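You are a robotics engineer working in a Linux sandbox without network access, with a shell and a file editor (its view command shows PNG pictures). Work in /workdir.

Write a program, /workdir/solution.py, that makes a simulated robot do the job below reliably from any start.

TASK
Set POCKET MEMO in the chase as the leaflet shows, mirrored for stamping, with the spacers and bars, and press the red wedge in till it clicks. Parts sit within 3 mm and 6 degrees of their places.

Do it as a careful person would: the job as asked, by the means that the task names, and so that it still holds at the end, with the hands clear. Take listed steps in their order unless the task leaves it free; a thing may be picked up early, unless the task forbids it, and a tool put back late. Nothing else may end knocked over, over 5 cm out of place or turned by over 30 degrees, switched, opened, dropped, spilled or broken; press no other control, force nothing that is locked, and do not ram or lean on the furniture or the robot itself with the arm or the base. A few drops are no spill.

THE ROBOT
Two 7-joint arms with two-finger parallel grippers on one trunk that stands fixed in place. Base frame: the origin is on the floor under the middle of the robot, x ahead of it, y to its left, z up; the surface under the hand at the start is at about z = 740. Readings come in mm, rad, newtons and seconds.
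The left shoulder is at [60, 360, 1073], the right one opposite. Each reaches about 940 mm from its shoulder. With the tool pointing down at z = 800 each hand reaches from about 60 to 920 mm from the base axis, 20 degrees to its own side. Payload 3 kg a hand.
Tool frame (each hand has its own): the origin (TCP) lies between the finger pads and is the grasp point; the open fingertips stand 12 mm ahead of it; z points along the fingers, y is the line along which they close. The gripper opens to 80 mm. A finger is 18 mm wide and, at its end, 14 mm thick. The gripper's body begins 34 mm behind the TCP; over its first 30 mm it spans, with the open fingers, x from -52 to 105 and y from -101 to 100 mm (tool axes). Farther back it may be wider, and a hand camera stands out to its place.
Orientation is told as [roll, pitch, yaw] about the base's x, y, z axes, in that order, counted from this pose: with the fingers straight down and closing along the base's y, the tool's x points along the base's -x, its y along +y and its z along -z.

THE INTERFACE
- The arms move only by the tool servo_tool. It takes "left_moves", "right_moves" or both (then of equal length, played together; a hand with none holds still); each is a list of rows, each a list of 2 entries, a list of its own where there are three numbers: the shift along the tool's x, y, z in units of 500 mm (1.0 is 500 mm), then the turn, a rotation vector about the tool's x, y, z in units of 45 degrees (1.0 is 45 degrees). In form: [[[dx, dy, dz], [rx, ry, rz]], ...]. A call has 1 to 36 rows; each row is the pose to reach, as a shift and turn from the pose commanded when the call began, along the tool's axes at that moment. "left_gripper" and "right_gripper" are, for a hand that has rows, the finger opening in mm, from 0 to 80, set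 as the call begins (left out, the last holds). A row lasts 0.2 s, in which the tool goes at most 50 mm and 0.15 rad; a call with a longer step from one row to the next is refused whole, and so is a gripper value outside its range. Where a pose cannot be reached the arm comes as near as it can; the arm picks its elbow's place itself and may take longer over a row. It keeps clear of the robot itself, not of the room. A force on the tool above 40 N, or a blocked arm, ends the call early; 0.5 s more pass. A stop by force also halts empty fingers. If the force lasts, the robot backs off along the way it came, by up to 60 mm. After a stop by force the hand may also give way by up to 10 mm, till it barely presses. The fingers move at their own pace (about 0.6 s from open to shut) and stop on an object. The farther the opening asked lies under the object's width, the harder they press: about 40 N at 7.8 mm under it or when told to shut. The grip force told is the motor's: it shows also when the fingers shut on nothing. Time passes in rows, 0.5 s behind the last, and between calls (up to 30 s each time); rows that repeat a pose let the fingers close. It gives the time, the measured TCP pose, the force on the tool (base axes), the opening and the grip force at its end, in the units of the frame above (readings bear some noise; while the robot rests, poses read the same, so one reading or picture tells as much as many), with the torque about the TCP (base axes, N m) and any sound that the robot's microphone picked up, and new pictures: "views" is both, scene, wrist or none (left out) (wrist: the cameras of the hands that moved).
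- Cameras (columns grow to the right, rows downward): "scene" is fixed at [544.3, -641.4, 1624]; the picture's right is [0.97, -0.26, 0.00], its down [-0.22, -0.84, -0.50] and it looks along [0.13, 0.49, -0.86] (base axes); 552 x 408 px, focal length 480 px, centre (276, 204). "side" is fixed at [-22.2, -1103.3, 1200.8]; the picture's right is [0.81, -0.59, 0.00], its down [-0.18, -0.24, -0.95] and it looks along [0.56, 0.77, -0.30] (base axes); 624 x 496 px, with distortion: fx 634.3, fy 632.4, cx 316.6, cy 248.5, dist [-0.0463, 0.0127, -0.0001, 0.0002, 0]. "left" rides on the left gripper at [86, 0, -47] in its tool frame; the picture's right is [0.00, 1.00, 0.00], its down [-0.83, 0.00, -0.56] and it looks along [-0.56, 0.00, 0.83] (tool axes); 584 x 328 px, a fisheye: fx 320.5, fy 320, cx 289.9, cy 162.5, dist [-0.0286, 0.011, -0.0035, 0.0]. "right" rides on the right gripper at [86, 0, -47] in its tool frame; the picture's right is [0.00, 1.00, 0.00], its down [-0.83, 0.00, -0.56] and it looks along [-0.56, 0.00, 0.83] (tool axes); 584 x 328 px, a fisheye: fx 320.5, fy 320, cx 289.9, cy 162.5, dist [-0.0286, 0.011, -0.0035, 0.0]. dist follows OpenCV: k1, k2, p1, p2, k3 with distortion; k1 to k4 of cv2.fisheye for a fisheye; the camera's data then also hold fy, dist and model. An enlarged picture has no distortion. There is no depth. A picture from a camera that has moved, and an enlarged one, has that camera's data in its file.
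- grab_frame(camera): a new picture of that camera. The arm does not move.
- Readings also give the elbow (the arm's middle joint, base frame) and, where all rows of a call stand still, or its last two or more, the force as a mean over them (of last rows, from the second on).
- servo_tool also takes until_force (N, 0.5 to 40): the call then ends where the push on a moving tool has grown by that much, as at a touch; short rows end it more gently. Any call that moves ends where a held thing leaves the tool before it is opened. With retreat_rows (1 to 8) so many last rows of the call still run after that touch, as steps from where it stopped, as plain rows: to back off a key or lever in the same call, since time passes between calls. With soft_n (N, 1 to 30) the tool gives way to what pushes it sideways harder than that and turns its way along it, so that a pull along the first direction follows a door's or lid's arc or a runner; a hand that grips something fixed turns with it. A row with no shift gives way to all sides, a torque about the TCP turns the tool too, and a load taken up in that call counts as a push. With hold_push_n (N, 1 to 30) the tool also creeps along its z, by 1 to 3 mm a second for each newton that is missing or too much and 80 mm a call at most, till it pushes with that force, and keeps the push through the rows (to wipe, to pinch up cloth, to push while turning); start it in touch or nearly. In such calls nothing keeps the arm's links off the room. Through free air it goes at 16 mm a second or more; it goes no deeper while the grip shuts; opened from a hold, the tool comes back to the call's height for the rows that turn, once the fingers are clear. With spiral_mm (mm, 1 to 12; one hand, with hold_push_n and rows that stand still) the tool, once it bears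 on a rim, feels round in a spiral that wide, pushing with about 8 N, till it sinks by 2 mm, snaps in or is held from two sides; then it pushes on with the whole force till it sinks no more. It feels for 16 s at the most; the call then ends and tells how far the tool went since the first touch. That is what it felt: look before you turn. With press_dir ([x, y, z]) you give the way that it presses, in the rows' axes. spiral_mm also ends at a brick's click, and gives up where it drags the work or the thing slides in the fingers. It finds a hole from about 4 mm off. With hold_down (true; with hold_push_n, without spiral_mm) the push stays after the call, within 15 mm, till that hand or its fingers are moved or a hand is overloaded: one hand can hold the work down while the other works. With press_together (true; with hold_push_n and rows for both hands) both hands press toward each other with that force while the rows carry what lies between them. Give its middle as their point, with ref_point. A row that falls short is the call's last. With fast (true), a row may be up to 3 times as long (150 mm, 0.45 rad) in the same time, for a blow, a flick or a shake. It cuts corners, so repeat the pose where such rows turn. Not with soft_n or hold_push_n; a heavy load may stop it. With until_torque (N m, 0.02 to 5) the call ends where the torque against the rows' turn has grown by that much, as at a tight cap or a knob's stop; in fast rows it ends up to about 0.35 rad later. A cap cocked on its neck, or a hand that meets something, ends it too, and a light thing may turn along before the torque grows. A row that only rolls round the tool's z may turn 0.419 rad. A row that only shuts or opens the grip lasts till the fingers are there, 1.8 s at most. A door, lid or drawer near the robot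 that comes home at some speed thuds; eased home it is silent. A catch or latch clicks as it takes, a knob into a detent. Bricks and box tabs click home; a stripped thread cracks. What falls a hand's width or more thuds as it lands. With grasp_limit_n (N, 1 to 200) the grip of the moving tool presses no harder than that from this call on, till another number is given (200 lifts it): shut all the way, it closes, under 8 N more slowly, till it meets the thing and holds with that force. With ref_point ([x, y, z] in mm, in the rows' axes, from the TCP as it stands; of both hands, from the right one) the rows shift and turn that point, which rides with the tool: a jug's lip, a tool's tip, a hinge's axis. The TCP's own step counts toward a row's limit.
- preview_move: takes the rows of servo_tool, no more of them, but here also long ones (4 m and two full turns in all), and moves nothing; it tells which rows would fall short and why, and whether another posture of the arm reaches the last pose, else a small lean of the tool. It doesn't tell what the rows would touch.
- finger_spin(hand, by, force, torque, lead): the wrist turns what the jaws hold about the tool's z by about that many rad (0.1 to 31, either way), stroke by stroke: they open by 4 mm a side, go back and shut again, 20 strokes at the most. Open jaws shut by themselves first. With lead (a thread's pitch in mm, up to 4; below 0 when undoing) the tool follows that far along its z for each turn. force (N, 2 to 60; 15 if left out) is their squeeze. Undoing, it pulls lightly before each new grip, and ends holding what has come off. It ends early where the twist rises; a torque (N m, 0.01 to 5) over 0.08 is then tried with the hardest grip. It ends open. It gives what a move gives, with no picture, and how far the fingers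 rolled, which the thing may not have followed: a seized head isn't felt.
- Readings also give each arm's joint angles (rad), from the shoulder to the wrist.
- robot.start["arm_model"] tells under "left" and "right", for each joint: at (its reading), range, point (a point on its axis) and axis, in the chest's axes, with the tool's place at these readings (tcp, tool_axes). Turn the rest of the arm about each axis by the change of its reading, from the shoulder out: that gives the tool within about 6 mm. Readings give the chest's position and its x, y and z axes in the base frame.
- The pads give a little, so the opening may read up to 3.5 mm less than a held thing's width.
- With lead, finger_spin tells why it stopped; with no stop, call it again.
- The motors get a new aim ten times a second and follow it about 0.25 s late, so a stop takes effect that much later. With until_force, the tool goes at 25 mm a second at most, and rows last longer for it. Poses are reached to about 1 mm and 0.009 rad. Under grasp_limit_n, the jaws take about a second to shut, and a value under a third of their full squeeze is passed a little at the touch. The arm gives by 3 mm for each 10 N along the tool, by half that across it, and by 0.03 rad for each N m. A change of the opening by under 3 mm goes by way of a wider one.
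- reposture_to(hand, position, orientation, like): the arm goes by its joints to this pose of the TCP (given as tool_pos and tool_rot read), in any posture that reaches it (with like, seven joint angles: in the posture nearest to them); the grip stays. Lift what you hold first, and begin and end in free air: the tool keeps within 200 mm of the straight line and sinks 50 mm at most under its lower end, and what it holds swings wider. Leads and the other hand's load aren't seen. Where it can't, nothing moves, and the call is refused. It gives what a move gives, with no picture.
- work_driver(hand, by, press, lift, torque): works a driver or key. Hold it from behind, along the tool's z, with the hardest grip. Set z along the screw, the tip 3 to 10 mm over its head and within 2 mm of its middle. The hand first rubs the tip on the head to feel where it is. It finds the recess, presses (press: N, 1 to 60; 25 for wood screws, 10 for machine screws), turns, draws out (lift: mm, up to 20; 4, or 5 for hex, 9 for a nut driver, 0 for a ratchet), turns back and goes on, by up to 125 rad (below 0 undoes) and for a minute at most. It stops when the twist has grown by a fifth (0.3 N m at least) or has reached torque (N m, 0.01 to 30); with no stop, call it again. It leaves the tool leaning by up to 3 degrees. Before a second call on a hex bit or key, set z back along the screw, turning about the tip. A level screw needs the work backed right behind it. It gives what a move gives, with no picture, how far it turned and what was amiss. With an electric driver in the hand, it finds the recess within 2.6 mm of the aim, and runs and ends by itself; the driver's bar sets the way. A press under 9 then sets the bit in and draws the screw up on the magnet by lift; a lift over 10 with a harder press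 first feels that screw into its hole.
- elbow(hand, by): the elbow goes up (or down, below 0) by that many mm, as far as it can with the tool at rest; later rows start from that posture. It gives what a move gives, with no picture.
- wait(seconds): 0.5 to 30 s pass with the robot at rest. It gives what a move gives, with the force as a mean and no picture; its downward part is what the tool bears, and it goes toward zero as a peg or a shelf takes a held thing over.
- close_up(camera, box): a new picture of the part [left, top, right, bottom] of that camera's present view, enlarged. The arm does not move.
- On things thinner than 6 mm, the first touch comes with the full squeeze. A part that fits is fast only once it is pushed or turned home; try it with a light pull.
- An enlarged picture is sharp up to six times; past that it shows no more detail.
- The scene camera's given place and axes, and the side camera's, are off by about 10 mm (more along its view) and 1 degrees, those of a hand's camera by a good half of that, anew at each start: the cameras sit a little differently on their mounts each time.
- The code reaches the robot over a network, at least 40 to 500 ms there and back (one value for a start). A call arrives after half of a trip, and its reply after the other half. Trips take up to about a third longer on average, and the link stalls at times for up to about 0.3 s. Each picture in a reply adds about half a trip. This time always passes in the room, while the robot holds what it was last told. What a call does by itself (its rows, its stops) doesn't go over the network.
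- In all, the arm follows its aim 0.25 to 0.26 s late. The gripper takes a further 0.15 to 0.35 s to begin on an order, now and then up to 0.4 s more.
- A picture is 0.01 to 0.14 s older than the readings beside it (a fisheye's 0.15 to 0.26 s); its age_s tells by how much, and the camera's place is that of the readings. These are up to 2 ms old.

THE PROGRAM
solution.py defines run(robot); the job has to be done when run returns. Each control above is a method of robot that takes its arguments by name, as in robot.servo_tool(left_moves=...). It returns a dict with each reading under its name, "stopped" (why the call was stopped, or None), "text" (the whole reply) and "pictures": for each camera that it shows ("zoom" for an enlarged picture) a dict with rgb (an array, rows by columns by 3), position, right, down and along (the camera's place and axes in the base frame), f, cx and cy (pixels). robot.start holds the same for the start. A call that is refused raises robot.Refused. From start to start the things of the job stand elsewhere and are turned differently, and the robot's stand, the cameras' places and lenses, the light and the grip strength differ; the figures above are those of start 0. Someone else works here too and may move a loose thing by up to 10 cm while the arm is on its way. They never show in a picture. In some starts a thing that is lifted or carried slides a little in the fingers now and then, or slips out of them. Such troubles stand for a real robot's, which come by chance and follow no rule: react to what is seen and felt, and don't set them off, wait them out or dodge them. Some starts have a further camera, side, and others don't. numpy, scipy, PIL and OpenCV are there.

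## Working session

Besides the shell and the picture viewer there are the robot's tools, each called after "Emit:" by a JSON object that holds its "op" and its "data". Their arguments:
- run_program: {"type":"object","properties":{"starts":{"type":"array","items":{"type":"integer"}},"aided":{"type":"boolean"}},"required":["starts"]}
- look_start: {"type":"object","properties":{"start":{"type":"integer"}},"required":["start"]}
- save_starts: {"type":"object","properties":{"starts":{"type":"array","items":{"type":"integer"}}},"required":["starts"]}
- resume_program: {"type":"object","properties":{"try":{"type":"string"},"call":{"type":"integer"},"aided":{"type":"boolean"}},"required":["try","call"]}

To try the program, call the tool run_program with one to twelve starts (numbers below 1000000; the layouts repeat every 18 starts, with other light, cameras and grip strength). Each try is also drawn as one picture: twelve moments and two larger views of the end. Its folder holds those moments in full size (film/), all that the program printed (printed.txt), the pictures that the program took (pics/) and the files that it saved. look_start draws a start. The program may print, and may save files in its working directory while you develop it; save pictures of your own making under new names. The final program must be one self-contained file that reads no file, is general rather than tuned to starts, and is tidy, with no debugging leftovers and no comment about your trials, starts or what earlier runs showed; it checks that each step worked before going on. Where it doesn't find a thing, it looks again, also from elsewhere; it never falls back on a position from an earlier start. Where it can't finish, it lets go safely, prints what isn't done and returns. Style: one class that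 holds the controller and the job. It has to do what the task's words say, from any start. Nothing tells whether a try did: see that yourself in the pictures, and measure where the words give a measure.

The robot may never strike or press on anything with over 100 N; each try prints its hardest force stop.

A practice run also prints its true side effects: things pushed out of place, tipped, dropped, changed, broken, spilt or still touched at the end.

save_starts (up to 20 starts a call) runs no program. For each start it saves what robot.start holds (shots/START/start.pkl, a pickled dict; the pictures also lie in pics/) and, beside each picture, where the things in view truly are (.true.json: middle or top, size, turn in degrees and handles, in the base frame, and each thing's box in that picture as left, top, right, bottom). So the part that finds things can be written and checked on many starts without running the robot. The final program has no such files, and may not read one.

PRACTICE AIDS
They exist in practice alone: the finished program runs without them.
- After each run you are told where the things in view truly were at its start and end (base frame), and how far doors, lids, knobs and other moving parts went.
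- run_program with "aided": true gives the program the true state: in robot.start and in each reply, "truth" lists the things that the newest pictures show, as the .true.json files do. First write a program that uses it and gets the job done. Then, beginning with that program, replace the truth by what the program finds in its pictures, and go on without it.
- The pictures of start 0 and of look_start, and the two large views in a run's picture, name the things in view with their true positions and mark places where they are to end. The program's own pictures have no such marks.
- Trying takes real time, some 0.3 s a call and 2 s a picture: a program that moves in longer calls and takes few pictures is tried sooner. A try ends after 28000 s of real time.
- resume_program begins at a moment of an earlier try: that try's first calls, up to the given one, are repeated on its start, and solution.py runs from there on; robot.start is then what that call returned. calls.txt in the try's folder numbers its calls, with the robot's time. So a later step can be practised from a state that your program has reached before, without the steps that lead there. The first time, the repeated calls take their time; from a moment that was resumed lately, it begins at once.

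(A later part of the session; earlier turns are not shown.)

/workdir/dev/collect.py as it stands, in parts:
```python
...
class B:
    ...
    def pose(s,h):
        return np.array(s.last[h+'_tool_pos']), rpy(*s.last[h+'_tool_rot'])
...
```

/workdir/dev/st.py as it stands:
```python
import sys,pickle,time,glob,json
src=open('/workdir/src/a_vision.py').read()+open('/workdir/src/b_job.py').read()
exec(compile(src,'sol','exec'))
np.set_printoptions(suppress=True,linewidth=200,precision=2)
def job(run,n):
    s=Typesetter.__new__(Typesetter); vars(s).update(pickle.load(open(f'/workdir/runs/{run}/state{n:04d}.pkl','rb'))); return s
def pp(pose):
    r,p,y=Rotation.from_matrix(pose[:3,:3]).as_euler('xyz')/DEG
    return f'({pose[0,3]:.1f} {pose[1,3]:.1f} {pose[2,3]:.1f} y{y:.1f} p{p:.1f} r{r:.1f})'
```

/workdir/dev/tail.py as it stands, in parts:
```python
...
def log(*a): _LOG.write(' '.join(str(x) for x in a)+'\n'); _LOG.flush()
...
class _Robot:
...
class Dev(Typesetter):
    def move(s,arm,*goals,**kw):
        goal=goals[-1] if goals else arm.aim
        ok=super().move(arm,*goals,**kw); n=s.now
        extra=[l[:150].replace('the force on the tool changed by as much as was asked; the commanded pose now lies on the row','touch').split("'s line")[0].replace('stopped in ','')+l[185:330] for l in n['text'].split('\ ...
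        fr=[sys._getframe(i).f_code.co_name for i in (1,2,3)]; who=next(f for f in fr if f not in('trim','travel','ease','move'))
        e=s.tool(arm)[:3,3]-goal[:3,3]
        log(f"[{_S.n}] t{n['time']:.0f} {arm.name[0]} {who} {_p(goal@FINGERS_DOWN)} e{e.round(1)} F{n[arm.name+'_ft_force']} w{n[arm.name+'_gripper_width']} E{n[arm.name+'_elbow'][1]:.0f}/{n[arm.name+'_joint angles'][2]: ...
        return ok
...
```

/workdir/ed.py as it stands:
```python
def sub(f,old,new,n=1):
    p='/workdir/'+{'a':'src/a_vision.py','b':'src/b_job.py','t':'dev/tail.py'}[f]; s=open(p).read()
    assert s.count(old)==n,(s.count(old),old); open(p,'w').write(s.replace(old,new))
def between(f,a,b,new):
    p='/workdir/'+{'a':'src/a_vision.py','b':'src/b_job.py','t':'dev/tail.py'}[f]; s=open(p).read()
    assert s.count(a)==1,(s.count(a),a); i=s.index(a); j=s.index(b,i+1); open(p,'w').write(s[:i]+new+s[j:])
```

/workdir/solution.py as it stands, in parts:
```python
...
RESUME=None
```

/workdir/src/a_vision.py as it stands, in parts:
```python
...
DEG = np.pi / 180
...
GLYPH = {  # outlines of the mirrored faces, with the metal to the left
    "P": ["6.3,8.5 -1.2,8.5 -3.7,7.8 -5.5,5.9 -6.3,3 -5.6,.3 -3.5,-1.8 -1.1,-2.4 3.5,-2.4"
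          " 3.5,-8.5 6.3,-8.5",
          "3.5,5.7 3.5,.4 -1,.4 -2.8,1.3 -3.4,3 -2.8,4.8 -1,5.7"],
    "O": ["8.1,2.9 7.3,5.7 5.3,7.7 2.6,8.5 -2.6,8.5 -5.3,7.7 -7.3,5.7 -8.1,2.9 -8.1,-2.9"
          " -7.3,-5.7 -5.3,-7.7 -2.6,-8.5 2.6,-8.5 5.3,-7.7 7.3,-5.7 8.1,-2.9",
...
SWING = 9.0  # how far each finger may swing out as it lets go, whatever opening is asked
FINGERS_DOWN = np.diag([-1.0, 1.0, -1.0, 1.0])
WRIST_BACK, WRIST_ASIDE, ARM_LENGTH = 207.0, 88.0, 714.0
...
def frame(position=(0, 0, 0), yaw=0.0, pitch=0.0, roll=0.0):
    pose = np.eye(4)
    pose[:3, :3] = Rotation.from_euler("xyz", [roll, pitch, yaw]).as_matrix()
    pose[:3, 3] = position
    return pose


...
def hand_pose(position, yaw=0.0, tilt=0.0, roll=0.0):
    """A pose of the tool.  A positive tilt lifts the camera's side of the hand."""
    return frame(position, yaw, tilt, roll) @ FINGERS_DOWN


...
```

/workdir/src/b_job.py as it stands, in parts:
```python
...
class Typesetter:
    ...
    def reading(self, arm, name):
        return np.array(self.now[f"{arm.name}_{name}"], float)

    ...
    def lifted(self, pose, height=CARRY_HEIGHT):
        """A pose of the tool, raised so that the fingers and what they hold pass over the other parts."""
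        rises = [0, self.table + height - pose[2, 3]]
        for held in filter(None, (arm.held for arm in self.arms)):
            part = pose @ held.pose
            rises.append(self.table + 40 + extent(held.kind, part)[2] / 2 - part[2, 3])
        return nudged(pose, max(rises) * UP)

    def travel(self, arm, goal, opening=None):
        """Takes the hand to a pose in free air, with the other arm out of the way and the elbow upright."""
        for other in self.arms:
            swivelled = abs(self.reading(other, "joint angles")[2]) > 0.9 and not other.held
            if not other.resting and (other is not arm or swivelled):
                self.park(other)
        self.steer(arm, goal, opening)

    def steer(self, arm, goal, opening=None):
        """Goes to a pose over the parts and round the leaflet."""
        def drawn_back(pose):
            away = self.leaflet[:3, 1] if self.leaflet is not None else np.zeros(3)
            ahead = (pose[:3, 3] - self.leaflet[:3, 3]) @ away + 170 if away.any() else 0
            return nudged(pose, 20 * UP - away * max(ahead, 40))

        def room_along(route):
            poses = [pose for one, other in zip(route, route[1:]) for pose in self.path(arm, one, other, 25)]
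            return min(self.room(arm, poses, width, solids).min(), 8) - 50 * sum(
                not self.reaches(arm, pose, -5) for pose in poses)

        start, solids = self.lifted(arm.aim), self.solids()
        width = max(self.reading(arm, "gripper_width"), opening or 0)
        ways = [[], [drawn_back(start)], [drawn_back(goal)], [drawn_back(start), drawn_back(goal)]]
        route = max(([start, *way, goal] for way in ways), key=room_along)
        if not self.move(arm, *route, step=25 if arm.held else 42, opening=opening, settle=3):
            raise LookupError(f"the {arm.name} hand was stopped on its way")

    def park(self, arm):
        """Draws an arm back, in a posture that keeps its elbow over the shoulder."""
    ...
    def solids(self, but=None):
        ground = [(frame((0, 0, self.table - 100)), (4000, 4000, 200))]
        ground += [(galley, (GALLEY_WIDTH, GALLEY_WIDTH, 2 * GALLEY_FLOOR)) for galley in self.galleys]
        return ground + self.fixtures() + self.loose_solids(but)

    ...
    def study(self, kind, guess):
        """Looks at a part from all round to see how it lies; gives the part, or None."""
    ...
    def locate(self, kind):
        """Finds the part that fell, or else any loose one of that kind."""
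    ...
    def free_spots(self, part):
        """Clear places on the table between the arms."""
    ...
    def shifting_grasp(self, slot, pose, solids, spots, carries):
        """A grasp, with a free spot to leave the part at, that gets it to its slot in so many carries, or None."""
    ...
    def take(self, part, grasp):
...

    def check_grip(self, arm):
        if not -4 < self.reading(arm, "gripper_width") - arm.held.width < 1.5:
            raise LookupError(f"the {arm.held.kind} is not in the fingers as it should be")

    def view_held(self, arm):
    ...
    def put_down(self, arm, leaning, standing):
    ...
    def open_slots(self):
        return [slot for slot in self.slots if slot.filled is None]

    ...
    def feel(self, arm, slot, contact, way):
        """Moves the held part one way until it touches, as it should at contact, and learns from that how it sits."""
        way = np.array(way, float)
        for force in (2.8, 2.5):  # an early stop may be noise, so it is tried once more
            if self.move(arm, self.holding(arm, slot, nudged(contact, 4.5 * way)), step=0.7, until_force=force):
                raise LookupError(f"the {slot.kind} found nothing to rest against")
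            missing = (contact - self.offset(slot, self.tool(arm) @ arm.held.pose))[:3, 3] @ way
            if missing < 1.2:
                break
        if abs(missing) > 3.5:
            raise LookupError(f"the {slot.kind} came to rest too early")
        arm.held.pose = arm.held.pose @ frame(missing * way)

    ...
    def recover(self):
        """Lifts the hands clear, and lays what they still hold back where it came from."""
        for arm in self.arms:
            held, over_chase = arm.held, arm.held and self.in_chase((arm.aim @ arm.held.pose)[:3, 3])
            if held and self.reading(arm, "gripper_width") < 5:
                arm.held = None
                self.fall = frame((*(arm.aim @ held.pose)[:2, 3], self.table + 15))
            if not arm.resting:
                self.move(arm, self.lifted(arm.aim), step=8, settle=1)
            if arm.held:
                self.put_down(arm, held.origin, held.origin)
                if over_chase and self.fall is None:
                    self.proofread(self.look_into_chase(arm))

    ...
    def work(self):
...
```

```bash
cd /workdir && sed -n 300,600p src/a_vision.py; cat build.py; cat dev/tail.py
```

```text
    (mm, rad) it may be expected to lie out of that plane.
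    """
    shape, solids = model(kind), list(solids)
    basis = np.kron(np.eye(2), axes)
    lost = SimpleNamespace(pose=pose, share=0.0, strength=0.0, sought=0)
    step = max(0.3, reach / 12)
    shifts = np.linspace(-reach, reach, 2 * round(reach / step) + 1)
    turns = np.linspace(-turn, turn, 2 * min(12, int(np.ceil(turn * shape.radius / step / 1.5))) + 1)
    trials = np.array([(x, y, 0, 0, 0, angle) for x, y, angle in product(shifts, shifts, turns)]) @ basis.T
    votes = np.zeros(len(trials))
    for view in views:
        scan = scan_edges(view, shape, pose, solids, 1.5 * reach + turn * shape.radius)
        if scan:
            strength = scan.contrast / (scan.contrast + 6)
            strength = ndimage.maximum_filter1d(strength, 2 * round(step * scan.scale) + 1, axis=1)
            index = np.rint(2 * edge_motion(view, scan, pose[:3, 3]) @ trials.T).astype(int)
            index = np.clip(index + len(scan.offsets) // 2, 0, len(scan.offsets) - 1)
            votes += np.take_along_axis(strength, index, 1).sum(0)
    pose = nudged(pose, trials[votes.argmax()])

    prior = basis @ np.diag(np.array([3, 3, slack[0], slack[1], slack[1], 0.2]) ** -2.0) @ basis.T
    moved = np.zeros(6)
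    for width in (2 * step, 0.5, 0.4, 0.4, 0.5):
        matrix, pull, found, close = prior.copy(), -prior @ moved, [], []
        for view in views:
            scan = scan_edges(view, shape, pose, solids, width)
            if scan:
                offset, weight = nearest_edges(scan)
                motion = edge_motion(view, scan, pose[:3, 3])
                found += list((weight > 0.27) & (abs(offset) < 0.75 * scan.offsets[-1]))
                weight = weight / (1 + (2.5 * offset / scan.offsets[-1]) ** 2)
                close += list(weight)
                matrix += motion.T @ (motion * weight[:, None])
                pull += motion.T @ (offset * weight)
        if not found:
            return lost
        change = np.linalg.solve(matrix, pull)
        pose, moved = nudged(pose, change), moved + change
    return SimpleNamespace(pose=pose, share=np.mean(found), strength=np.mean(close), sought=len(found))


def edge_field(view):
    """The view's edges as complex numbers: their strength, at twice the angle of their direction."""
    across, down = (cv2.Sobel(view.image, cv2.CV_32F, *order, scale=1 / 8) for order in ((1, 0), (0, 1)))
    field = ((down - 1j * across) ** 2).sum(2)
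    thin = cv2.Canny(np.uint8(view.image), 10, 20, L2gradient=True) > 0
    return thin * field / (abs(field) + 12)


def fit_fallen(views, kind, guess, floor, solids):
    """Like fit, for a part that may lie, stand or lean in any way near a guessed pose."""
    size, count, random = np.array(SIZE[kind]), 20000, np.random.default_rng(0)
    start, end, face, other, _ = map(np.array, zip(*box_edges(*size[:2], -size[2] / 2, size[2] / 2, 8)))
    fields = [edge_field(view) for view in views]

    def merit(turns, places, blur):
        points, along, faces, others = (vectors @ turns.transpose(0, 2, 1)
                                        for vectors in ((start + end) / 2, end - start, face, other))
        points += places[:, None]
        total = 0.3 * np.minimum(clearance(points[:, ::3], solids) + 1.5, 0).mean(1)
        for view, field in zip(views, fields):
            pixels, sight = project(view, points), view.camera[:3, 3] - points
            direction = (project(view, points + along / 10) - pixels) @ (1, -1j)
            column, row = np.clip(pixels.round().astype(int), 0, len(field) - 1).transpose(2, 0, 1)
            edges = blur * ndimage.gaussian_filter(field, blur)[row, column] * (direction / abs(direction)) ** 2
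            total += (edges.real * (np.maximum((faces * sight).sum(2), (others * sight).sum(2)) > 0)).mean(1)
        return total

    leans = random.normal(0, 9 / size.max(), (count, 3)) * (random.random((count, 3)) < (0.25, 0.25, 0))
    yaws = random.normal(0, 3 if size.max() < 30 else 0.1, (count, 1)) * UP
    turns = Rotation.from_rotvec(yaws) * Rotation.from_rotvec(leans @ frame(yaw=-heading(guess[:, 0]))[:3, :3])
    turns = turns.as_matrix() @ (guess @ random.choice(swaps(kind), count))[:, :3, :3]
    places = guess[:3, 3] + random.normal(0, 8, (count, 3))
    places[:, 2] = floor + abs(turns[:, 2]) @ size / 2 + np.maximum(random.uniform(-50, 24, count), 0)
    for blur, keep in ((7, 600), (6, 400), (5, 300), (4, 200), (3, 150), (2, 100), (2, 60)):
        best = np.repeat(np.argsort(-merit(turns, places, blur))[:keep], 12)
        steps = random.normal(0, blur / 6, (len(best), 6)) * (np.arange(len(best)) % 12 / 8)[:, None]
        turns = turns[best] @ Rotation.from_rotvec(steps[:, 3:] / np.sqrt(size @ size - size ** 2) * 2).as_matrix()
        places = places[best] + steps[:, :3]
    best = merit(turns, places, 2).argmax()
    pose = frame(places[best])
    pose[:3, :3] = turns[best]
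    fits = [fit(views, kind, start, solids, size.max() / 20, 2 * DEG, slack=(3, 0.1))
            for start in (guess, *(pose @ swaps(kind)))]
    return max(fits, key=lambda found: (found.strength - 0.2) * found.sought)


def fit_mount(views, mount, chase, floor=None):
    """Finds how a camera sits on its hand, and where the chase lies, from several views of it.

    With the felt height of the chase's floor, it refines an earlier result.
    """
    def unpack(x):
        seat = mount @ nudged(frame(), x[:6])
        for view in views:
            view.camera = view.tool @ seat
        return seat, nudged(chase, (*x[6:9], 0, 0, x[9]))

    def misfit(x):
        pose = unpack(x)[1]
        errors = [((project(view, apply(pose, points)) - pixels) * normal).sum(1) * weight
                  for view, points, pixels, normal, weight in edges]
        height = x[8] / 3 if floor is None else (pose[2, 3] - floor) * 40
        return np.concatenate(errors + [x[:3] / 8, x[3:6] / 0.02, [height]])

    state = np.zeros(10)
    if floor is not None:
        state[8] = floor - chase[2, 3]
        state[:3] = -state[8] * mount[2, :3]
    for reach in (25, 15, 8, 4, 1.5, 0.7, 0.7, 0.7) if floor is None else (1.5, 0.7, 0.7):
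        pose = unpack(state)[1]
        edges = []
        for view in views:
            scan = scan_edges(view, model("chase"), pose, [], reach)
            if scan:
                offset, weight = chase_outline(view, scan, pose) if reach > 2 else nearest_edges(scan)
                edges.append((view, apply(inv(pose), scan.points), scan.pixels + offset[:, None] * scan.normal,
                              scan.normal, np.sqrt(weight)))
        state = least_squares(misfit, state, loss="soft_l1" if reach > 10 else "cauchy", f_scale=max(0.5, reach / 5),
                              x_scale=[1, 1, 1, .01, .01, .01, 1, 1, 1, .01]).x
    seat, pose = unpack(state)
    return seat, fit(views, "chase", pose, reach=0.6, turn=0, slack=FLAT)


# ---------------------------------------------------------------- finding things in pictures

def top_view(view, centre, half, step):
    """The logarithm of the view's colours on a level square (columns along x); NaN where unseen."""
    ticks = np.arange(-round(half / step), round(half / step) + 1) * step
    points = np.stack([*np.meshgrid(ticks, ticks), np.zeros((len(ticks),) * 2)], -1) + centre
    blur = 0.4 * step * view.focal / norm(view.camera[:3, 3] - centre)
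    image = np.log(cv2.GaussianBlur(view.image, (0, 0), max(blur - 0.4, 0.1)) + 12)
    for pose, size in view.fingers:
        corners = apply(pose, np.array(list(product((-0.55, 0.55), repeat=3))) * size)
        cv2.fillConvexPoly(image, cv2.convexHull(project(view, corners).astype(np.int32)), (np.nan,) * 3)
    return cv2.remap(image, project(view, points).astype(np.float32), None, cv2.INTER_LINEAR,
                     borderValue=(np.nan,) * 3)


def pattern(width, depth, polygons, step):
    """A picture of polygons (ones) on a rectangle of ground (zeros), columns along x."""
    count = np.array([round(width / step), round(depth / step)])
    fine = np.zeros(8 * count[::-1], np.uint8)
    cv2.fillPoly(fine, [np.rint(np.array(p) * 8 / step + 4 * count - 0.5).astype(np.int32) for p in polygons], 255)
    coarse = cv2.resize(fine.astype(np.float32) / 255, tuple(count), interpolation=cv2.INTER_AREA)
    return cv2.GaussianBlur(coarse, (0, 0), 0.6)


def rectangle(width, depth, y=0.0):
    return np.array([(1, 1), (-1, 1), (-1, -1), (1, -1)]) * (width / 2, depth / 2) + (0, y)


def match(top, centre, step, colour, patterns, yaws, least, faint=0.1):
    """Where named patterns show in a top view, as (score, name, pose), the best first.

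    Contrast below about faint counts for little.
    """
    image = (top @ np.array(colour, np.float32))
    middle = (len(image) - 1) / 2
    side = int(1.42 * len(image))
    chequer = (np.indices((side, side)).sum(0) % 2 * 2 - 1).astype(np.float32)
    hits = []
    for yaw in yaws:
        turn = frame(yaw=yaw)[:2, :2]
        turned = cv2.warpAffine(image, np.c_[turn, middle - turn @ np.full(2, (side - 1) / 2)], (side, side),
                                flags=cv2.INTER_LINEAR | cv2.WARP_INVERSE_MAP, borderValue=np.nan)
        left, upper, width, height = cv2.boundingRect(np.isfinite(turned).astype(np.uint8))
        turned = np.where(np.isfinite(turned), turned + faint * chequer, np.nanmean(image) + 2 * chequer)
        turned = turned[upper:upper + height, left:left + width].astype(np.float32)
        for name, picture in patterns.items():
            if height <= len(picture) or width <= picture.shape[1]:
                continue
            score = cv2.matchTemplate(turned, picture, cv2.TM_CCOEFF_NORMED)
            for row, column in np.argwhere((score > least) & (score == cv2.dilate(score, np.ones((9, 9))))):
                pixel = np.array([left + column, upper + row]) + (np.array(picture.shape[::-1]) - side) / 2
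                hits.append((score[row, column], name, frame(centre + (*(turn @ pixel * step), 0), yaw)))
    return sorted(hits, key=lambda hit: -hit[0])


def distinct(hits, distance):
    kept = []
    for hit in hits:
        if all(norm(hit[2][:2, 3] - other[2][:2, 3]) > distance for other in kept):
            kept.append(hit)
    return kept


def along_sight(view, point, height):
    """The place at that height on the line of sight through a point."""
    eye = view.camera[:3, 3]
    return eye + (point - eye) * (height - eye[2]) / (point[2] - eye[2])


def find_chase(top, centre, step, yaws):
    """The rough pose of the chase in a top view, or None."""
    width, depth = INNER_WIDTH + 2 * WALL, INNER_DEPTH + 2 * WALL
    shape = {"chase": pattern(width + 20, depth + 20, [rectangle(width + 2, depth + 2)], step)}
    hits = match(top, centre, step, np.add(GREY, np.multiply(DARK, 0.4)), shape, yaws, 0.55)
    return hits[0][2] if hits else None


def find_galleys(top, centre, step):
    shape = {"galley": pattern(GALLEY_WIDTH + 24, GALLEY_WIDTH + 24, [rectangle(GALLEY_WIDTH, GALLEY_WIDTH)], step)}
    hits = match(top, centre, step, GREY, shape, np.arange(-45, 45, 2) * DEG, 0.6)
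    return [pose for _, _, pose in distinct(hits, 150)]


def find_leaflet(top, centre, step, chase):
    """The middle of the leaflet's lower edge, with y pointing away from the chase, or None."""
    shape = {"foot": pattern(LEAFLET_WIDTH + 50, 36, [rectangle(LEAFLET_WIDTH, 18, 9)], step)}
    yaws = heading(chase[:, 0]) + np.arange(-40, 40, 1.5) * DEG
    for _, _, pose in match(top, centre, step, STEEL, shape, yaws, 0.5):
        if 90 < apply(inv(chase), pose[:3, 3])[1] < 330:
            return pose
    return None


def find_types(view, centre, half, table):
    """Upright types within half of centre, as (score, letter, pose of the face at a nominal height)."""
    def search(middle, reach, step, turn, least):
        faces = {letter: pattern(SIZE[letter][0] - 0.5, 21, outlines(letter), step) for letter in GLYPH}
        return match(top_view(view, middle, reach, step), middle, step, BRIGHT, faces,
                     np.arange(0, 360, turn) * DEG, least, faint=0.12)

    rough = distinct(search(np.array([*centre[:2], table + 25]), half, 1.0, 15, 0.62), 9)
    hits = [hit for _, _, pose in rough for hit in search(pose[:3, 3], 20, 0.4, 5, 0.74)[:1]]
    return distinct(sorted(hits, key=lambda hit: -hit[0]), 9)


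def extent(kind, pose):
    """How far a part reaches along the base axes."""
    return abs(pose[:3, :3]) @ SIZE[kind]


def find_blocks(view, centre, half, table, kind):
    """Likely places of a plain block or a toppled type, as (score, index of its resting, pose of the top face)."""
    step, turn = (1.0, 15) if max(SIZE[kind]) < 30 else (1.5, 4)
    middle = np.array([*centre[:2], table + 15])
    top = top_view(view, middle, half, step)
    sizes = {index: extent(kind, RESTINGS[index])[:2] for index in (3, 4, 5) if extent(kind, RESTINGS[index])[2] < 30}
    faces = {index: pattern(*size + 10, [rectangle(*size)], step) for index, size in sizes.items()}
    outward = np.array([(1, 0), (-1, 0)] + [(0, 1), (0, -1)] * 3)
    stations = outward / 2 + [(x, 0) for x in (0, 0, -0.3, -0.3, 0, 0, 0.3, 0.3)]
    shade = top[..., 0] - np.log(np.percentile(view.image[..., 0], 65) + 12)
    hits, colours = [], COLOURS.get(kind, [BRASS])
    for colour in colours:
        image = cv2.GaussianBlur(top @ np.array(colour, np.float32), (3, 3), 0)
        for score, index, pose in match(top, middle, step, colour, faces, np.arange(0, 180, turn) * DEG, 0.4, 0.06):
            spots = stations * sizes[index] + np.array([-3, 2.5, 5, 9])[:, None, None] * outward
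            pixels = (spots @ pose[:2, :2].T + pose[:2, 3] - middle[:2]) / step + (len(top) - 1) / 2
            inside, *around = ndimage.map_coordinates(image, pixels.T[::-1], order=0, cval=np.nan).T
            least = np.min(inside - np.min(around, axis=0))
            dark = ndimage.map_coordinates(shade, pixels[0].T[::-1], order=0).mean() < -0.55
            if (STEEL if dark else DARK) in colours:
                score /= 2
            if least > 0:
                hits.append((score * least / (least + 0.04), index, pose))
    return distinct(sorted(hits, key=lambda hit: -hit[0]), 0.3 * max(SIZE[kind]))
import sys,argparse
p=argparse.ArgumentParser(); p.add_argument('--final',action='store_true'); p.add_argument('--stop',type=int); p.add_argument('--max',type=int,default=60); p.add_argument('--resume',nargs=2)
a=p.parse_args()
s=open('/workdir/src/a_vision.py').read()+open('/workdir/src/b_job.py').read()
if not a.final:
    r=None
    if a.resume: r=(int(a.resume[1]),open(f'/workdir/runs/{a.resume[0]}/state{int(a.resume[1]):04d}.pkl','rb').read().hex())
    s+=open('/workdir/dev/tail.py').read()+f'STOP_AT={a.stop}\nMAX_BRINGS={a.max}\nRESUME={r!r}\n'
compile(s,'solution.py','exec'); open('/workdir/solution.py','w').write(s)


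# ================= DEV TAIL
import pickle, time, sys, os
np.set_printoptions(suppress=True, linewidth=200)
_NAME={'blank spacer':'spacer','locking wedge':'wedge','wide bar':'wide bar','narrow bar':'narrow bar',**{f'letter {c.lower()} type':c for c in GLYPH}}
_LOG=open('log.txt','w'); _S=SimpleNamespace(n=0,truth=[],job=None,k=0)
def log(*a): _LOG.write(' '.join(str(x) for x in a)+'\n'); _LOG.flush()
_print=print
def print(*a): _print(*a); log('!!',*a)
def _p(pose):
    r,p,y=Rotation.from_matrix(pose[:3,:3]).as_euler('xyz')/DEG
    return f'({pose[0,3]:.1f} {pose[1,3]:.1f} {pose[2,3]:.1f} y{y:.1f} p{p:.1f} r{r:.1f})'
class _Robot:
    def __init__(s,r): s.r=r; s.start=r.start; s.Refused=r.Refused
    def __getattr__(s,name):
        def f(**kw):
            _S.n+=1
            out=getattr(s.r,name)(**kw)
            if out.get('pictures'): _S.truth=out.get('truth') or []
            return out
        return f
_fit=fit
def fit(views,kind,pose,solids=(),*a,**kw):
    r=_fit(views,kind,pose,solids,*a,**kw); who=sys._getframe(1).f_code.co_name
    if who=='fit_in_chase': who=sys._getframe(2).f_code.co_name
    if who in ('detect','fit_fallen','proofread'): return r
    T=[t for t in _S.truth if _NAME.get(t['name'])==kind or kind=='chase' and 'chase' in t['name']]
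    t=min(T,key=lambda t:norm(r.pose[:3,3]-t['centre']),default=None)
    d=(r.pose-pose)[:3,3].round(1)
    log(f'   fit[{_S.n}] {who} {kind} {_p(r.pose)} d{d} share {r.share:.2f}/{r.strength:.2f}/{r.sought}',f"true {t['centre'][:2]} z{t['foot_top_z']} y{t['yaw']} t{t['tilt']}" if t else '')
    if who!='fit_mount':
        vs=[SimpleNamespace(**{**vars(v),'arm':None,'image':None}) for v in views]
        pickle.dump((vs,kind,pose,list(solids),a,kw,r),open(f'fit{_S.n:04d}.pkl','wb'))
    return r
_ff=fit_fallen
def fit_fallen(views,kind,pose,*a):
    r=_ff(views,kind,pose,*a)
    t=min([t for t in _S.truth if _NAME.get(t['name'])==kind],key=lambda t:norm(r.pose[:3,3]-t['centre']),default=None)
    log(f'   fit[{_S.n}] FALLEN {kind} {_p(r.pose)} d{(r.pose-pose)[:3,3].round(1)} share {r.share:.2f}/{r.strength:.2f}/{r.sought}',f"true {t['centre'][:2]} z{t['foot_top_z']} y{t['yaw']} t{t['tilt']}" if t else '')
    pickle.dump(([SimpleNamespace(**{**vars(v),'arm':None,'image':None}) for v in views],kind,pose,a[1],a,{},r),open(f'fit{_S.n:04d}.pkl','wb'))
    return r
class Dev(Typesetter):
    def move(s,arm,*goals,**kw):
        goal=goals[-1] if goals else arm.aim
        ok=super().move(arm,*goals,**kw); n=s.now
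        extra=[l[:150].replace('the force on the tool changed by as much as was asked; the commanded pose now lies on the row','touch').split("'s line")[0].replace('stopped in ','')+l[185:330] for l in n['text'].split('\n') if not l.startswith(('left_','right_','chest','time')) and 'joints allow' not in l]
        fr=[sys._getframe(i).f_code.co_name for i in (1,2,3)]; who=next(f for f in fr if f not in('trim','travel','ease','move'))
        e=s.tool(arm)[:3,3]-goal[:3,3]
        log(f"[{_S.n}] t{n['time']:.0f} {arm.name[0]} {who} {_p(goal@FINGERS_DOWN)} e{e.round(1)} F{n[arm.name+'_ft_force']} w{n[arm.name+'_gripper_width']} E{n[arm.name+'_elbow'][1]:.0f}/{n[arm.name+'_joint angles'][2]:.1f}",'' if ok else 'STOP',*extra)
        return ok
    def picture(s,*a,**k):
        v=super().picture(*a,**k); v.n=_S.n; return v
    def calibrate(s,arm):
        super().calibrate(arm); log('CAL',arm.name,arm.mount[:3,3].round(1),_p(s.chase))
    def take_stock(s,views):
        super().take_stock(views)
        log('STOCK',' '.join(f'{p.kind}:{p.score:.2f}@{p.pose[0,3]:.0f},{p.pose[1,3]:.0f}' for p in s.parts if p.score>.42))
        log('FIX',[_p(g) for g in s.galleys],s.leaflet is not None and _p(s.leaflet))
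    def snapshot(s):
        pickle.dump({k:v for k,v in vars(s).items() if k not in('robot','now')},open(f'state{_S.n:04d}.pkl','wb'))
    def bring(s,slot):
        s.snapshot(); log(f'=== BRING {slot.kind} at call {_S.n}')
        if STOP_AT is not None and slot is s.slots[STOP_AT]: raise RuntimeError('dev stop')
        _S.k+=1
        if _S.k>MAX_BRINGS: raise RuntimeError('dev limit')
        super().bring(slot)
    def press_wedge(s,a):
        s.snapshot(); log(f'=== PRESS at call {_S.n}'); super().press_wedge(a)
    def check_slot(s,arm,slot,part):
        view=super().check_slot(arm,slot,part)
        T=[t for t in _S.truth if _NAME.get(t['name'])==slot.kind]; t=min(T,key=lambda t:norm(part.pose[:3,3]-t['centre']),default=None)
        log('   SLOT',slot.kind,_p(s.offset(slot,part.pose)),t and ('vs true',(part.pose[:2,3]-t['centre'][:2]).round(1).tolist(),t['yaw'],t['tilt'],t['foot_top_z']))
        return view
    def feel(s,arm,slot,c,way):
        b=arm.held.pose.copy(); super().feel(arm,slot,c,way); log('   FELT',(inv(b)@arm.held.pose)[:3,3].round(1))
    def get_bearings(s,a):
        if not s.parts: super().get_bearings(a)
def run(robot):
    job=Dev(_Robot(robot))
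    if RESUME:
        vars(job).update(pickle.loads(bytes.fromhex(RESUME[1]))); _S.n=RESUME[0]
    job.work()
```

```bash
cd /workdir && cat dev/scatter.py; cat dev/plan.py; cat sm.sh seg.sh ctx.sh; ls runs | tail -30; grep -h "STOP" runs/035*/log.txt | grep -v touch | cut -c1-330 | head -12
```

```text
def run(robot):
    s=Dev(_Robot(robot)); vars(s).update(pickle.loads(bytes.fromhex(RESUME[1]))); _S.n=RESUME[0]
    g0,g1=sorted(s.galleys,key=lambda g:g[1,3]); C=lambda x,y:apply(s.chase,(x,y,0))[:2]; G=lambda g,x,y:g[:2,3]+(x,y)
    plan=eval(PLAN); spots=[]
    for kind,xy,yaw,tilt,h in plan:
        part=max((p for p in s.parts if p.kind==kind),key=lambda p:p.score); slot=[x for x in s.slots if x.kind==kind][0]
        try:
            part=s.examine(part)
            g=s.shifting_grasp(slot,part.pose,s.solids(part),s.free_spots(part),2); s.take(part,g); arm=g.arm
            T=hand_pose((0,0,0),yaw*DEG,tilt*DEG); T[:3,3]=np.r_[xy,s.table+h]-(T@arm.held.pose)[:3,3]
            s.travel(arm,s.lifted(T,90)); s.move(arm,T,step=8,until_force=6); s.move(arm,opening=80,settle=4); arm.held=None
            s.move(arm,s.lifted(arm.aim,90)); spots.append((kind,xy))
        except Exception as e: log('skip',kind,e); s.arms[0].held=s.arms[1].held=None
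    def strip(v): return SimpleNamespace(**{**vars(v),'arm':None,'image':v.image.astype(np.float16)})
    truth=[]; views=s.overview(); data={'over':[strip(v) for v in views],'close':[]}
    for kind,xy in spots:
        place=np.r_[xy,s.table+15]; arm=min(s.arms,key=lambda a:norm(place-a.shoulder)); vs=[]; T=[]
        for yaw in (-100,-10,80,150):
            s.travel(arm,s.viewpoint(arm,place,185,s.mid_yaw(arm,place)+(yaw-25)*DEG,-7*DEG,pull=3),80); vs.append(strip(s.picture(arm,place,75))); T+=_S.truth
        t=min((t for t in T if _NAME.get(t['name'])==kind),key=lambda t:norm(place-t['centre']),default=None)
        data['close'].append((kind,place,vs,t)); log('DATA',kind,place.round(),t and (t['centre'],t['yaw'],t['tilt'],t['foot_top_z']))
    pickle.dump(data,open('data.pkl','wb')); s.snapshot(); log('END',_S.n)
import sys,warnings; sys.path.insert(0,'/workdir/dev'); warnings.simplefilter('ignore')
from st import *
def show(s,part):
    slot=[x for x in s.slots if x.kind==part.kind and x.filled is None][0]; o=[part.kind,pp(part.pose)]
    for _ in range(5):
        t0=time.time(); solids, spots = s.solids(but=part), s.free_spots(part)
        for c in (1,2,3,4):
            g=s.shifting_grasp(slot,part.pose,solids,spots,c)
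            if g: break
        if not g: o.append(f'FAIL {time.time()-t0:.0f}s'); break
        a=s.angles(g.arm,g.pose@g.grip)/DEG; area=4*(abs(apply(g.grip,PAD_POINTS))<np.array(SIZE[part.kind])/2).all(1).sum()
        o.append(f'| c{c} {g.arm.name[0]} {a.round()} w{g.width:.0f}+{g.opening-g.width:.0f} A{area} {time.time()-t0:.0f}s')
        if not g.spot: break
        o.append(f'-> t{s.angles(g.arm,g.spot[0]@g.grip)[1]/DEG:.0f} lean{Rotation.from_matrix((inv(g.spot[0])@g.spot[1])[:3,:3]).magnitude()/DEG:.0f}'); part.pose=g.spot[1]
    print(*o)
if __name__=='__main__':
    s=job('024_start0',587); show(s,[p for p in s.parts if p.kind=='O'][0])
    s=job('024_start0',63)
    for p in s.parts:
        if p.score>.6 and p.kind in('C','K','wide bar','wedge','narrow bar'): show(s,p)
    s=job('024_start3',322)
    for k,r in (('spacer',1),('spacer',2),('E',1),('E',2),('M',5),('wedge',2),('narrow bar',2)):
        show(s,SimpleNamespace(kind=k,pose=frame((520,-290,740),.3)@rested(k,RESTINGS[r]),score=1))
    show(s,SimpleNamespace(kind='E',pose=s.chase@frame((-20,-32,0))@rested('E',frame(roll=.6)@RESTINGS[1]),score=1))
    show(s,SimpleNamespace(kind='E',pose=s.chase@frame((-20,-32,0))@rested('E',frame(roll=.6)),score=1))
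#!/bin/bash
# sm.sh RUNPREFIX : summary
for d in /workdir/runs/$1*; do echo "# $d"; python3 - $d/log.txt <<'P'
import sys,re
out=[]
for l in open(sys.argv[1]):
    l=l.strip()
    if l.startswith('==='): out.append('| '+l.replace('=== ','').replace('BRING ','').replace(' at call ','@'))
    elif l.startswith('SLOT'):
        m=re.search(r'\((\S+) (\S+) \S+ y(\S+)',l); out.append('(%s,%s,%s°)'%m.groups())
    elif l.startswith('FELT'):
        v=max(map(float,re.findall(r'-?\d+\.?\d*',l)),key=abs); out.append('f%.1f'%v)
    elif l.startswith('!!'): out.append('['+l[3:].replace('Trying again: ','')+']')
print(' '.join(out))
P
done
#!/bin/bash
# seg.sh RUN FROMCALL TOCALL [grep regex]
python3 - "$@" <<'P'
import sys,re,os
run,a,b=sys.argv[1],int(sys.argv[2]),int(sys.argv[3]); pat=sys.argv[4] if len(sys.argv)>4 else '.'; n=0
for l in open(f'/workdir/runs/{run}/log.txt'):
    m=re.match(r'\s*(?:fit)?\[(\d+)\]',l)
    if m: n=int(m.group(1))
    if a<n<=b and re.search(pat,l) and not re.search(os.environ.get('X','refit_chase|park| examine'),l): print(re.sub(r' +',' ',l.rstrip())[:int(os.environ.get('W',170))])
P
#!/bin/bash
# ctx.sh RUN PATTERN BEFORE [AFTER] [NTH]
n=$(grep -n "$2" runs/$1/log.txt | sed -n "${5:-1}p" | cut -d: -f1); echo "## $1"
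sed -n "$((n-$3)),$((n+${4:-0}))p" runs/$1/log.txt | grep -v "${X:-zzzz}" | sed 's/ E-\?[0-9]*\/[-.0-9]*//; s/  */ /g; s/ ([a-z]* hand)//' | cut -c1-${W:-150}
032_start14
032_start17
032_start5
032_start6
032_start7
032_start8
033_start10
033_start11
033_start12
033_start14
033_start15
033_start16
033_start2
033_start6
033_start7
033_start9
034_start25
034_start32
035_start36
035_start37
035_start38
035_start39
035_start40
035_start41
035_start42
035_start44
035_start45
035_start46
035_start47
035_start49
[203] t360 r steer (651.5 -49.4 818.3 y90.0 p0.0 r0.0) e[1.7 0.5 0. ] F[-0.6, 0.1, -0.5] w0.0 E-280/0.3 STOP row 13 (right hand): the held thing left the tool; the commanded pose is now the measured one
[457] t795 r steer (613.6 -49.8 818.3 y90.0 p0.0 r0.0) e[-71.9  20.   -5.3] F[0.4, -1.0, 1.0] w0.1 E-308/0.5 STOP row 8 (right hand): the held thing left the tool; the commanded pose is now the measured one
[103] t217 r steer (701.3 -52.9 818.4 y89.9 p0.0 r0.0) e[  2.2 -60.7  -3.1] F[-0.9, 0.6, 0.9] w0.0 E-305/0.3 STOP row 12 (right hand): the held thing left the tool; the commanded pose is now the measured one
[454] t815 r steer (647.1 118.9 818.5 y90.1 p0.0 r0.0) e[ -81.1 -293.7   -7. ] F[0.8, 1.2, 0.1] w0.0 E-260/-0.2 STOP row 8 (right hand): the held thing left the tool; the commanded pose is now the measured one
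[428] t852 r steer (563.4 65.0 818.2 y89.9 p0.0 r0.0) e[-78.4 -44.7  -4.7] F[-0.2, 1.1, 0.9] w0.0 E-278/0.5 STOP row 7 (right hand): the held thing left the tool; the commanded pose is now the measured one
[476] t968 r take (459.8 -0.8 767.0 y120.1 p-0.0 r-0.3) e[ 0.5 -1.   1. ] F[1.1, 0.9, -0.5] w21.1 E-226/0.2 STOP stops so far: 1, the hardest at 40 N row 1 (right hand): the force on the tool passed its limit at 40 N (the readings are from after the stop); the commanded pose is now the me
```

```bash
cd /workdir && ./ctx.sh 035_start40 "came to rest" 8 0; ./ctx.sh 035_start44 "came to rest" 8 0; ./ctx.sh 035_start44 "met something" 8 0; timeout 500 python3 dev/plan.py 2>&1 | tail -9 | cut -c1-260
```

```text
## 035_start40
 fit[147] view_held O (653.2 -154.0 804.1 y-90.1 p1.8 r0.4) d[-0.3 -1.1 1.1] share 0.68/0.40/59 true [653.0, -153.0] z[791.0, 815.0] y90.0 t1
 fit[148] refit_chase chase (620.0 -129.7 748.2 y-89.9 p0.0 r0.0) d[-0.2 -0.4 -0. ] share 0.97/0.53/76 true [627.0, -130.0] z[740.0, 759.0] y-90.0 t0
 fit[148] refit_chase chase (620.0 -129.7 748.2 y-89.9 p0.0 r0.0) d[-0.2 -0.4 -0. ] share 0.97/0.53/76 true [627.0, -130.0] z[740.0, 759.0] y-90.0 t0
[149] t320 r set_sort (648.4 -145.5 801.4 y90.0 p2.1 r0.3) e[ 0.9 -0.2 0.1] F[0.0, 0.1, -0.2] w21.3 
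[150] t321 r set_sort (648.4 -145.5 801.4 y90.0 p2.1 r0.3) e[-0.2 -0.1 -0.3] F[-0.8, -0.5, -0.8] w21.3 
[151] t324 r set_sort (648.4 -145.5 775.7 y90.0 p2.1 r0.3) e[-0.3 0.1 0.4] F[-0.2, 0.6, 0.3] w21.3 STOP row 11: touch
[152] t326 r feel (648.4 -156.0 776.6 y90.0 p2.1 r0.3) e[ 0.2 9.1 -0.4] F[0.7, -0.7, -0.3] w21.3 STOP row 5: touch
[153] t327 r feel (648.4 -156.0 776.6 y90.0 p2.1 r0.3) e[ 0.2 9.1 -0.4] F[0.1, -0.3, 0.0] w21.3 STOP row 2: touch
!! Trying again: the O came to rest too early.
## 035_start44
 fit[449] view_held M (663.5 -21.9 804.9 y-89.7 p-0.2 r0.1) d[0.1 0.1 0.6] share 0.85/0.64/65 true [663.0, -21.0] z[793.0, 816.0] y-90.0 t0
 fit[450] refit_chase chase (669.7 -30.5 747.5 y-89.8 p-0.0 r-0.0) d[-0.1 -0.7 -0. ] share 0.85/0.45/74 true [677.0, -30.0] z[740.0, 759.0] y-90.0 t0
 fit[450] refit_chase chase (669.7 -30.5 747.5 y-89.8 p-0.0 r-0.0) d[-0.1 -0.7 -0. ] share 0.85/0.46/74 true [677.0, -30.0] z[740.0, 759.0] y-90.0 t0
[451] t790 l set_sort (654.0 -15.9 800.8 y-89.5 p0.2 r0.1) e[-0.4 -0. 1.1] F[-0.2, 0.0, -1.2] w21.8 
[452] t791 l set_sort (654.0 -15.9 800.8 y-89.5 p0.2 r0.1) e[0.2 0.2 0.3] F[-0.3, -0.2, -0.9] w21.8 
[453] t794 l set_sort (654.0 -15.9 775.1 y-89.5 p0.2 r0.1) e[ 0.9 -0.8 0.2] F[-0.8, -0.3, -0.1] w21.8 
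[454] t795 l feel (654.1 -26.4 775.1 y-89.5 p0.2 r0.1) e[0.6 9.5 0.2] F[-1.0, -0.1, -0.3] w21.8 STOP row 3: touch
[455] t796 l feel (654.1 -26.4 775.1 y-89.5 p0.2 r0.1) e[0.5 8.3 0.2] F[0.5, 0.6, 0.3] w21.8 STOP row 5: touch
!! Trying again: the M came to rest too early.
## 035_start44
[376] t671 l steer (663.3 -35.1 818.3 y-89.8 p0.0 r0.0) e[-2.1 -1.4 -0.5] F[-0.1, -0.2, -0.1] w21.4 
 fit[377] view_held E (661.3 -41.9 802.9 y-89.8 p-0.3 r-0.2) d[0.1 0.2 0.8] share 0.95/0.64/61 true [661.0, -41.0] z[791.0, 814.0] y-90.0 t0
 fit[378] refit_chase chase (669.6 -30.3 747.5 y-90.0 p-0.0 r-0.0) d[-0.2 -0. -0. ] share 0.86/0.53/77 true [677.0, -30.0] z[740.0, 759.0] y-90.0 t0
 fit[378] refit_chase chase (669.6 -30.3 747.5 y-90.0 p-0.0 r-0.0) d[-0.2 -0. -0. ] share 0.86/0.53/77 true [677.0, -30.0] z[740.0, 759.0] y-90.0 t0
[379] t672 l set_sort (653.9 -28.6 800.6 y-90.0 p0.7 r0.1) e[-1.3 -0.4 0. ] F[0.0, -0.2, -1.2] w21.4 
[380] t673 l set_sort (653.9 -28.6 800.6 y-90.0 p0.7 r0.1) e[ 0.1 0.3 -1.2] F[0.0, -0.4, -1.6] w21.1 
[381] t674 l set_sort (653.9 -28.6 800.6 y-90.0 p0.7 r0.1) e[-0. 0.4 -0.3] F[-0.5, 0.4, -0.2] w21.1 
[382] t677 l set_sort (653.9 -28.6 775.2 y-90.0 p0.7 r0.1) e[1.8 0. 2.9] F[0.5, 0.3, -0.4] w21.1 STOP row 11: touch
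!! Trying again: the E met something on its way into the chase.
spacer (520.0 -290.0 745.7 y0.0 p90.0 r-17.2) | c2 r [197. -20.   0.] w22+14 A100 1s -> t46 lean24 | c1 r [180.   0.   0.] w22+14 A36 0s
spacer (520.0 -290.0 751.0 y17.2 p0.0 r90.0) | c2 r [107. -20.  -0.] w11+14 A188 0s -> t46 lean24 | c1 r [180.   0.   0.] w22+14 A36 0s
E (520.0 -290.0 747.0 y0.0 p90.0 r-17.2) | c2 r [197. -20.   0.] w22+14 A116 0s -> t46 lean24 | c1 r [180.   0.   0.] w22+14 A80 0s
E (520.0 -290.0 751.0 y17.2 p0.0 r90.0) | c2 r [107. -20.  -0.] w14+14 A216 0s -> t46 lean24 | c1 r [180.   0.   0.] w22+14 A80 0s
M (520.0 -290.0 751.0 y17.2 p0.0 r180.0) | c3 r [107. -20.   0.] w21+14 A216 2s -> t46 lean24 | c2 r [ 90. -20.  -0.] w21+14 A216 0s -> t46 lean24 | c1 r [180.   0.   0.] w22+14 A144 0s
wedge (520.0 -290.0 747.0 y17.2 p0.0 r90.0) | c2 r [-85. -20.   0.] w52+4 A104 2s -> t44 lean24 | c1 r [90.  0.  0.] w50+14 A140 0s
narrow bar (520.0 -290.0 745.0 y17.2 p0.0 r90.0) | c3 r [197. -15.   0.] w14+4 A112 28s -> t75 lean0 | c2 r [180. -15.   0.] w10+14 A164 0s -> t59 lean16 | c1 r [-60.   0.  -0.] w10+14 A48 0s
E (588.1 -59.9 760.1 y0.0 p55.6 r90.0) | c3 r [ 0.  0. -0.] w22+4 A140 2s -> t34 lean0 | c2 r [180. -15.   0.] w22+14 A76 1s -> t51 lean24 | c1 r [180.   0.   0.] w22+14 A80 0s
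E (588.1 -59.9 763.4 y-90.0 p0.0 r34.4) | c2 r [0. 0. 0.] w14+14 A140 0s -> t34 lean0 | c1 r [180.   0.   0.] w22+14 A80 0s
```

```bash
cd /workdir && python3 - <<'P'
from ed import *
sub('b','''        for force in (2.8, 2.5):  # an early stop may be noise, so it is tried once more
''','''        for force, slack in ((2.8, 1.2), (2.5, 3.5), (3.2, 3.5), (3.6, 3.5)):  # an early stop may be noise
''')
sub('b','''[:3, 3] @ way
            if missing < 1.2:
                break
        if abs(missing) > 3.5:''','''[:3, 3] @ way
            if missing < slack:
                break
        if abs(missing) > 3.5:''')
sub('b','''opening=opening, settle=3):
            raise LookupError(f"the {arm.name} hand was stopped on its way")''','''opening=opening, settle=3):
            if arm.held:
                self.check_grip(arm)
            raise LookupError(f"the {arm.name} hand was stopped on its way")''')
sub('b','''    def check_grip(self, arm):
''','''    def check_grip(self, arm):
        if self.reading(arm, "gripper_width") < SHUT:
            raise LookupError(f"the {arm.held.kind} has slipped out of the fingers")
''')
sub('b','''self.reading(arm, "gripper_width") < 5:''','''self.reading(arm, "gripper_width") < SHUT:''')
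sub('a','''FINGERS_DOWN = np.diag''','''SHUT = 5.0  # an opening under this means that the fingers are empty
FINGERS_DOWN = np.diag''')
P
cat > dev/topple.py <<'P'
def run(robot):
    s=Dev(_Robot(robot)); vars(s).update(pickle.loads(bytes.fromhex(RESUME[1]))); _S.n=RESUME[0]
    slot=s.open_slots()[0]; kind=slot.kind
    part=s.locate(kind)
    if kind in GLYPH:
        part.pose=part.pose@frame(roll=np.pi)
        for c in (3,2):
            g=s.shifting_grasp(slot,part.pose,s.solids(part),s.free_spots(part),c); s.take(part,g); s.put_down(g.arm,*g.spot)
            s.parts=[p for p in s.parts if p.score<1.05]
            if c==3:
                part=s.study(kind,g.spot[1]@frame(roll=np.pi)); part.pose=part.pose@frame(roll=np.pi)
        s.fall=frame((*g.spot[1][:2,3]+(10,-12),s.table+15))
    else:
        spots=s.free_spots(part)
        g=s.shifting_grasp(slot,part.pose,s.solids(part),spots,2); s.take(part,g); arm=g.arm
        T=hand_pose((*spots[0][:2],s.table+56),YAW*DEG,0,48*DEG)
        s.travel(arm,s.lifted(T,110)); s.move(arm,T,step=8,until_force=6); s.move(arm,opening=60,settle=4); arm.held=None
        s.move(arm,s.lifted(arm.aim,130)); s.move(arm,hand_pose(arm.aim[:3,3],YAW*DEG))
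        s.fall=frame((*spots[0][:2],s.table+15))
    log('=== TOPPLED',_S.n)
    s.work()
P
grep "===" runs/035_start36/log.txt | tr '\n' ' '
```

```text
=== BRING P at call 70 === BRING O at call 93 === BRING C at call 117 === BRING C at call 134 === BRING K at call 158 === BRING E at call 181 === BRING T at call 205 === BRING wide bar at call 230 === BRING wide bar at call 249 === BRING spacer at call 283 === BRING M at call 311 === BRING E at call 339 === BRING E at call 358 === BRING M at call 391 === BRING O at call 421 === BRING O at call 477 === BRING spacer at call 512 === BRING narrow bar at call 544 === BRING wedge at call 572 === PRESS at call 598 
```

```bash
cd /workdir && python3 build.py --resume 035_start36 544 --max 12 && (cat dev/topple.py; echo "YAW=20") >> solution.py && echo ok
```

```text
ok
```

Emit:
{"op": "resume_program", "data": {"try": "035_start36", "call": 544, "aided": true}}

```text
start 36: the program ran to its end; ended at 1419 s after 159 calls; force stops 0; side effects: none; picture: runs/036_start36/film.png
truly, at the start (base frame, mm): letter p type middle [583.0, -154.0, 752.0], turned 12.0 degrees; letter o type middle [938.0, -380.0, 752.0], turned -124.0 degrees; letter c type middle [855.0, -12.0, 752.0], turned 173.0 degrees; letter k type middle [834.0, -441.0, 752.0], turned -73.0 degrees; letter e type middle [535.0, -13.0, 752.0], turned 36.0 degrees; letter t type middle [686.0, -413.0, 752.0], turned 72.0 degrees; blank spacer middle [619.0, -372.0, 748.0], turned -37.0 degrees; letter m type middle [552.0, -71.0, 752.0], turned -179.0 degrees; letter e type middle [688.0, 342.0, 752.0], turned -59.0 degrees; letter m type middle [601.0, -37.0, 752.0], turned 62.0 degrees; letter o type middle [599.0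, -331.0, 752.0], turned 123.0 degrees; blank spacer middle [736.0, 300.0, 748.0], turned 177.0 degrees; wide bar middle [637.0, 279.0, 747.0], turned 146.0 degrees; narrow bar middle [655.0, -480.0, 747.0], turned 174.0 degrees; locking wedge middle [745.0, -425.0, 748.0], turned -37.0 degrees; type galley middle [750.0, 115.0, 744.0], turned -90.0 degrees
truly, at the end (base frame, mm): letter p type middle [753.0, -122.0, 760.0], turned -90.0 degrees; letter o type middle [715.0, -52.0, 760.0], turned 90.0 degrees; letter c type middle [753.0, -87.0, 760.0], turned -90.0 degrees; letter k type middle [753.0, -70.0, 760.0], turned -90.0 degrees; letter e type middle [753.0, -54.0, 760.0], turned -90.0 degrees; letter t type middle [753.0, -38.0, 760.0], turned -90.0 degrees; blank spacer middle [715.0, -124.0, 756.0], turned 90.0 degrees; letter m type middle [715.0, -107.0, 760.0], turned -90.0 degrees; letter e type middle [715.0, -90.0, 760.0], turned -90.0 degrees; letter m type middle [715.0, -72.0, 760.0], turned -90.0 degrees; letter o type middle [753.0, -105.0, 760.0], turned 90.0 degrees; blank spacer middle [715.0, -36.0, 756.0], turned 90.0 degrees; wide bar middle [734.0, -79.0, 755.0], turned -90.0 degrees; narrow bar middle [699.0, -80.0, 755.0], turned 90.0 degrees; locking wedge middle [686.0, -79.0, 758.0], turned -91.0 degrees
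Trying again: the narrow bar met something on its way into the chase.
Trying again: the narrow bar has slipped out of the fingers.
Trying again: the narrow bar has slipped out of the fingers.
Trying again: list index out of range.
Trying again: list index out of range.
Trying again: list index out of range.
Trying again: list index out of range.
Trying again: list index out of range.
Trying again: list index out of range.
Trying again: list index out of range.
Trying again: list index out of range.
Trying again: list index out of range.
Stopped, as a step failed again and again. Not set: nothing. The wedge is not locked.
```

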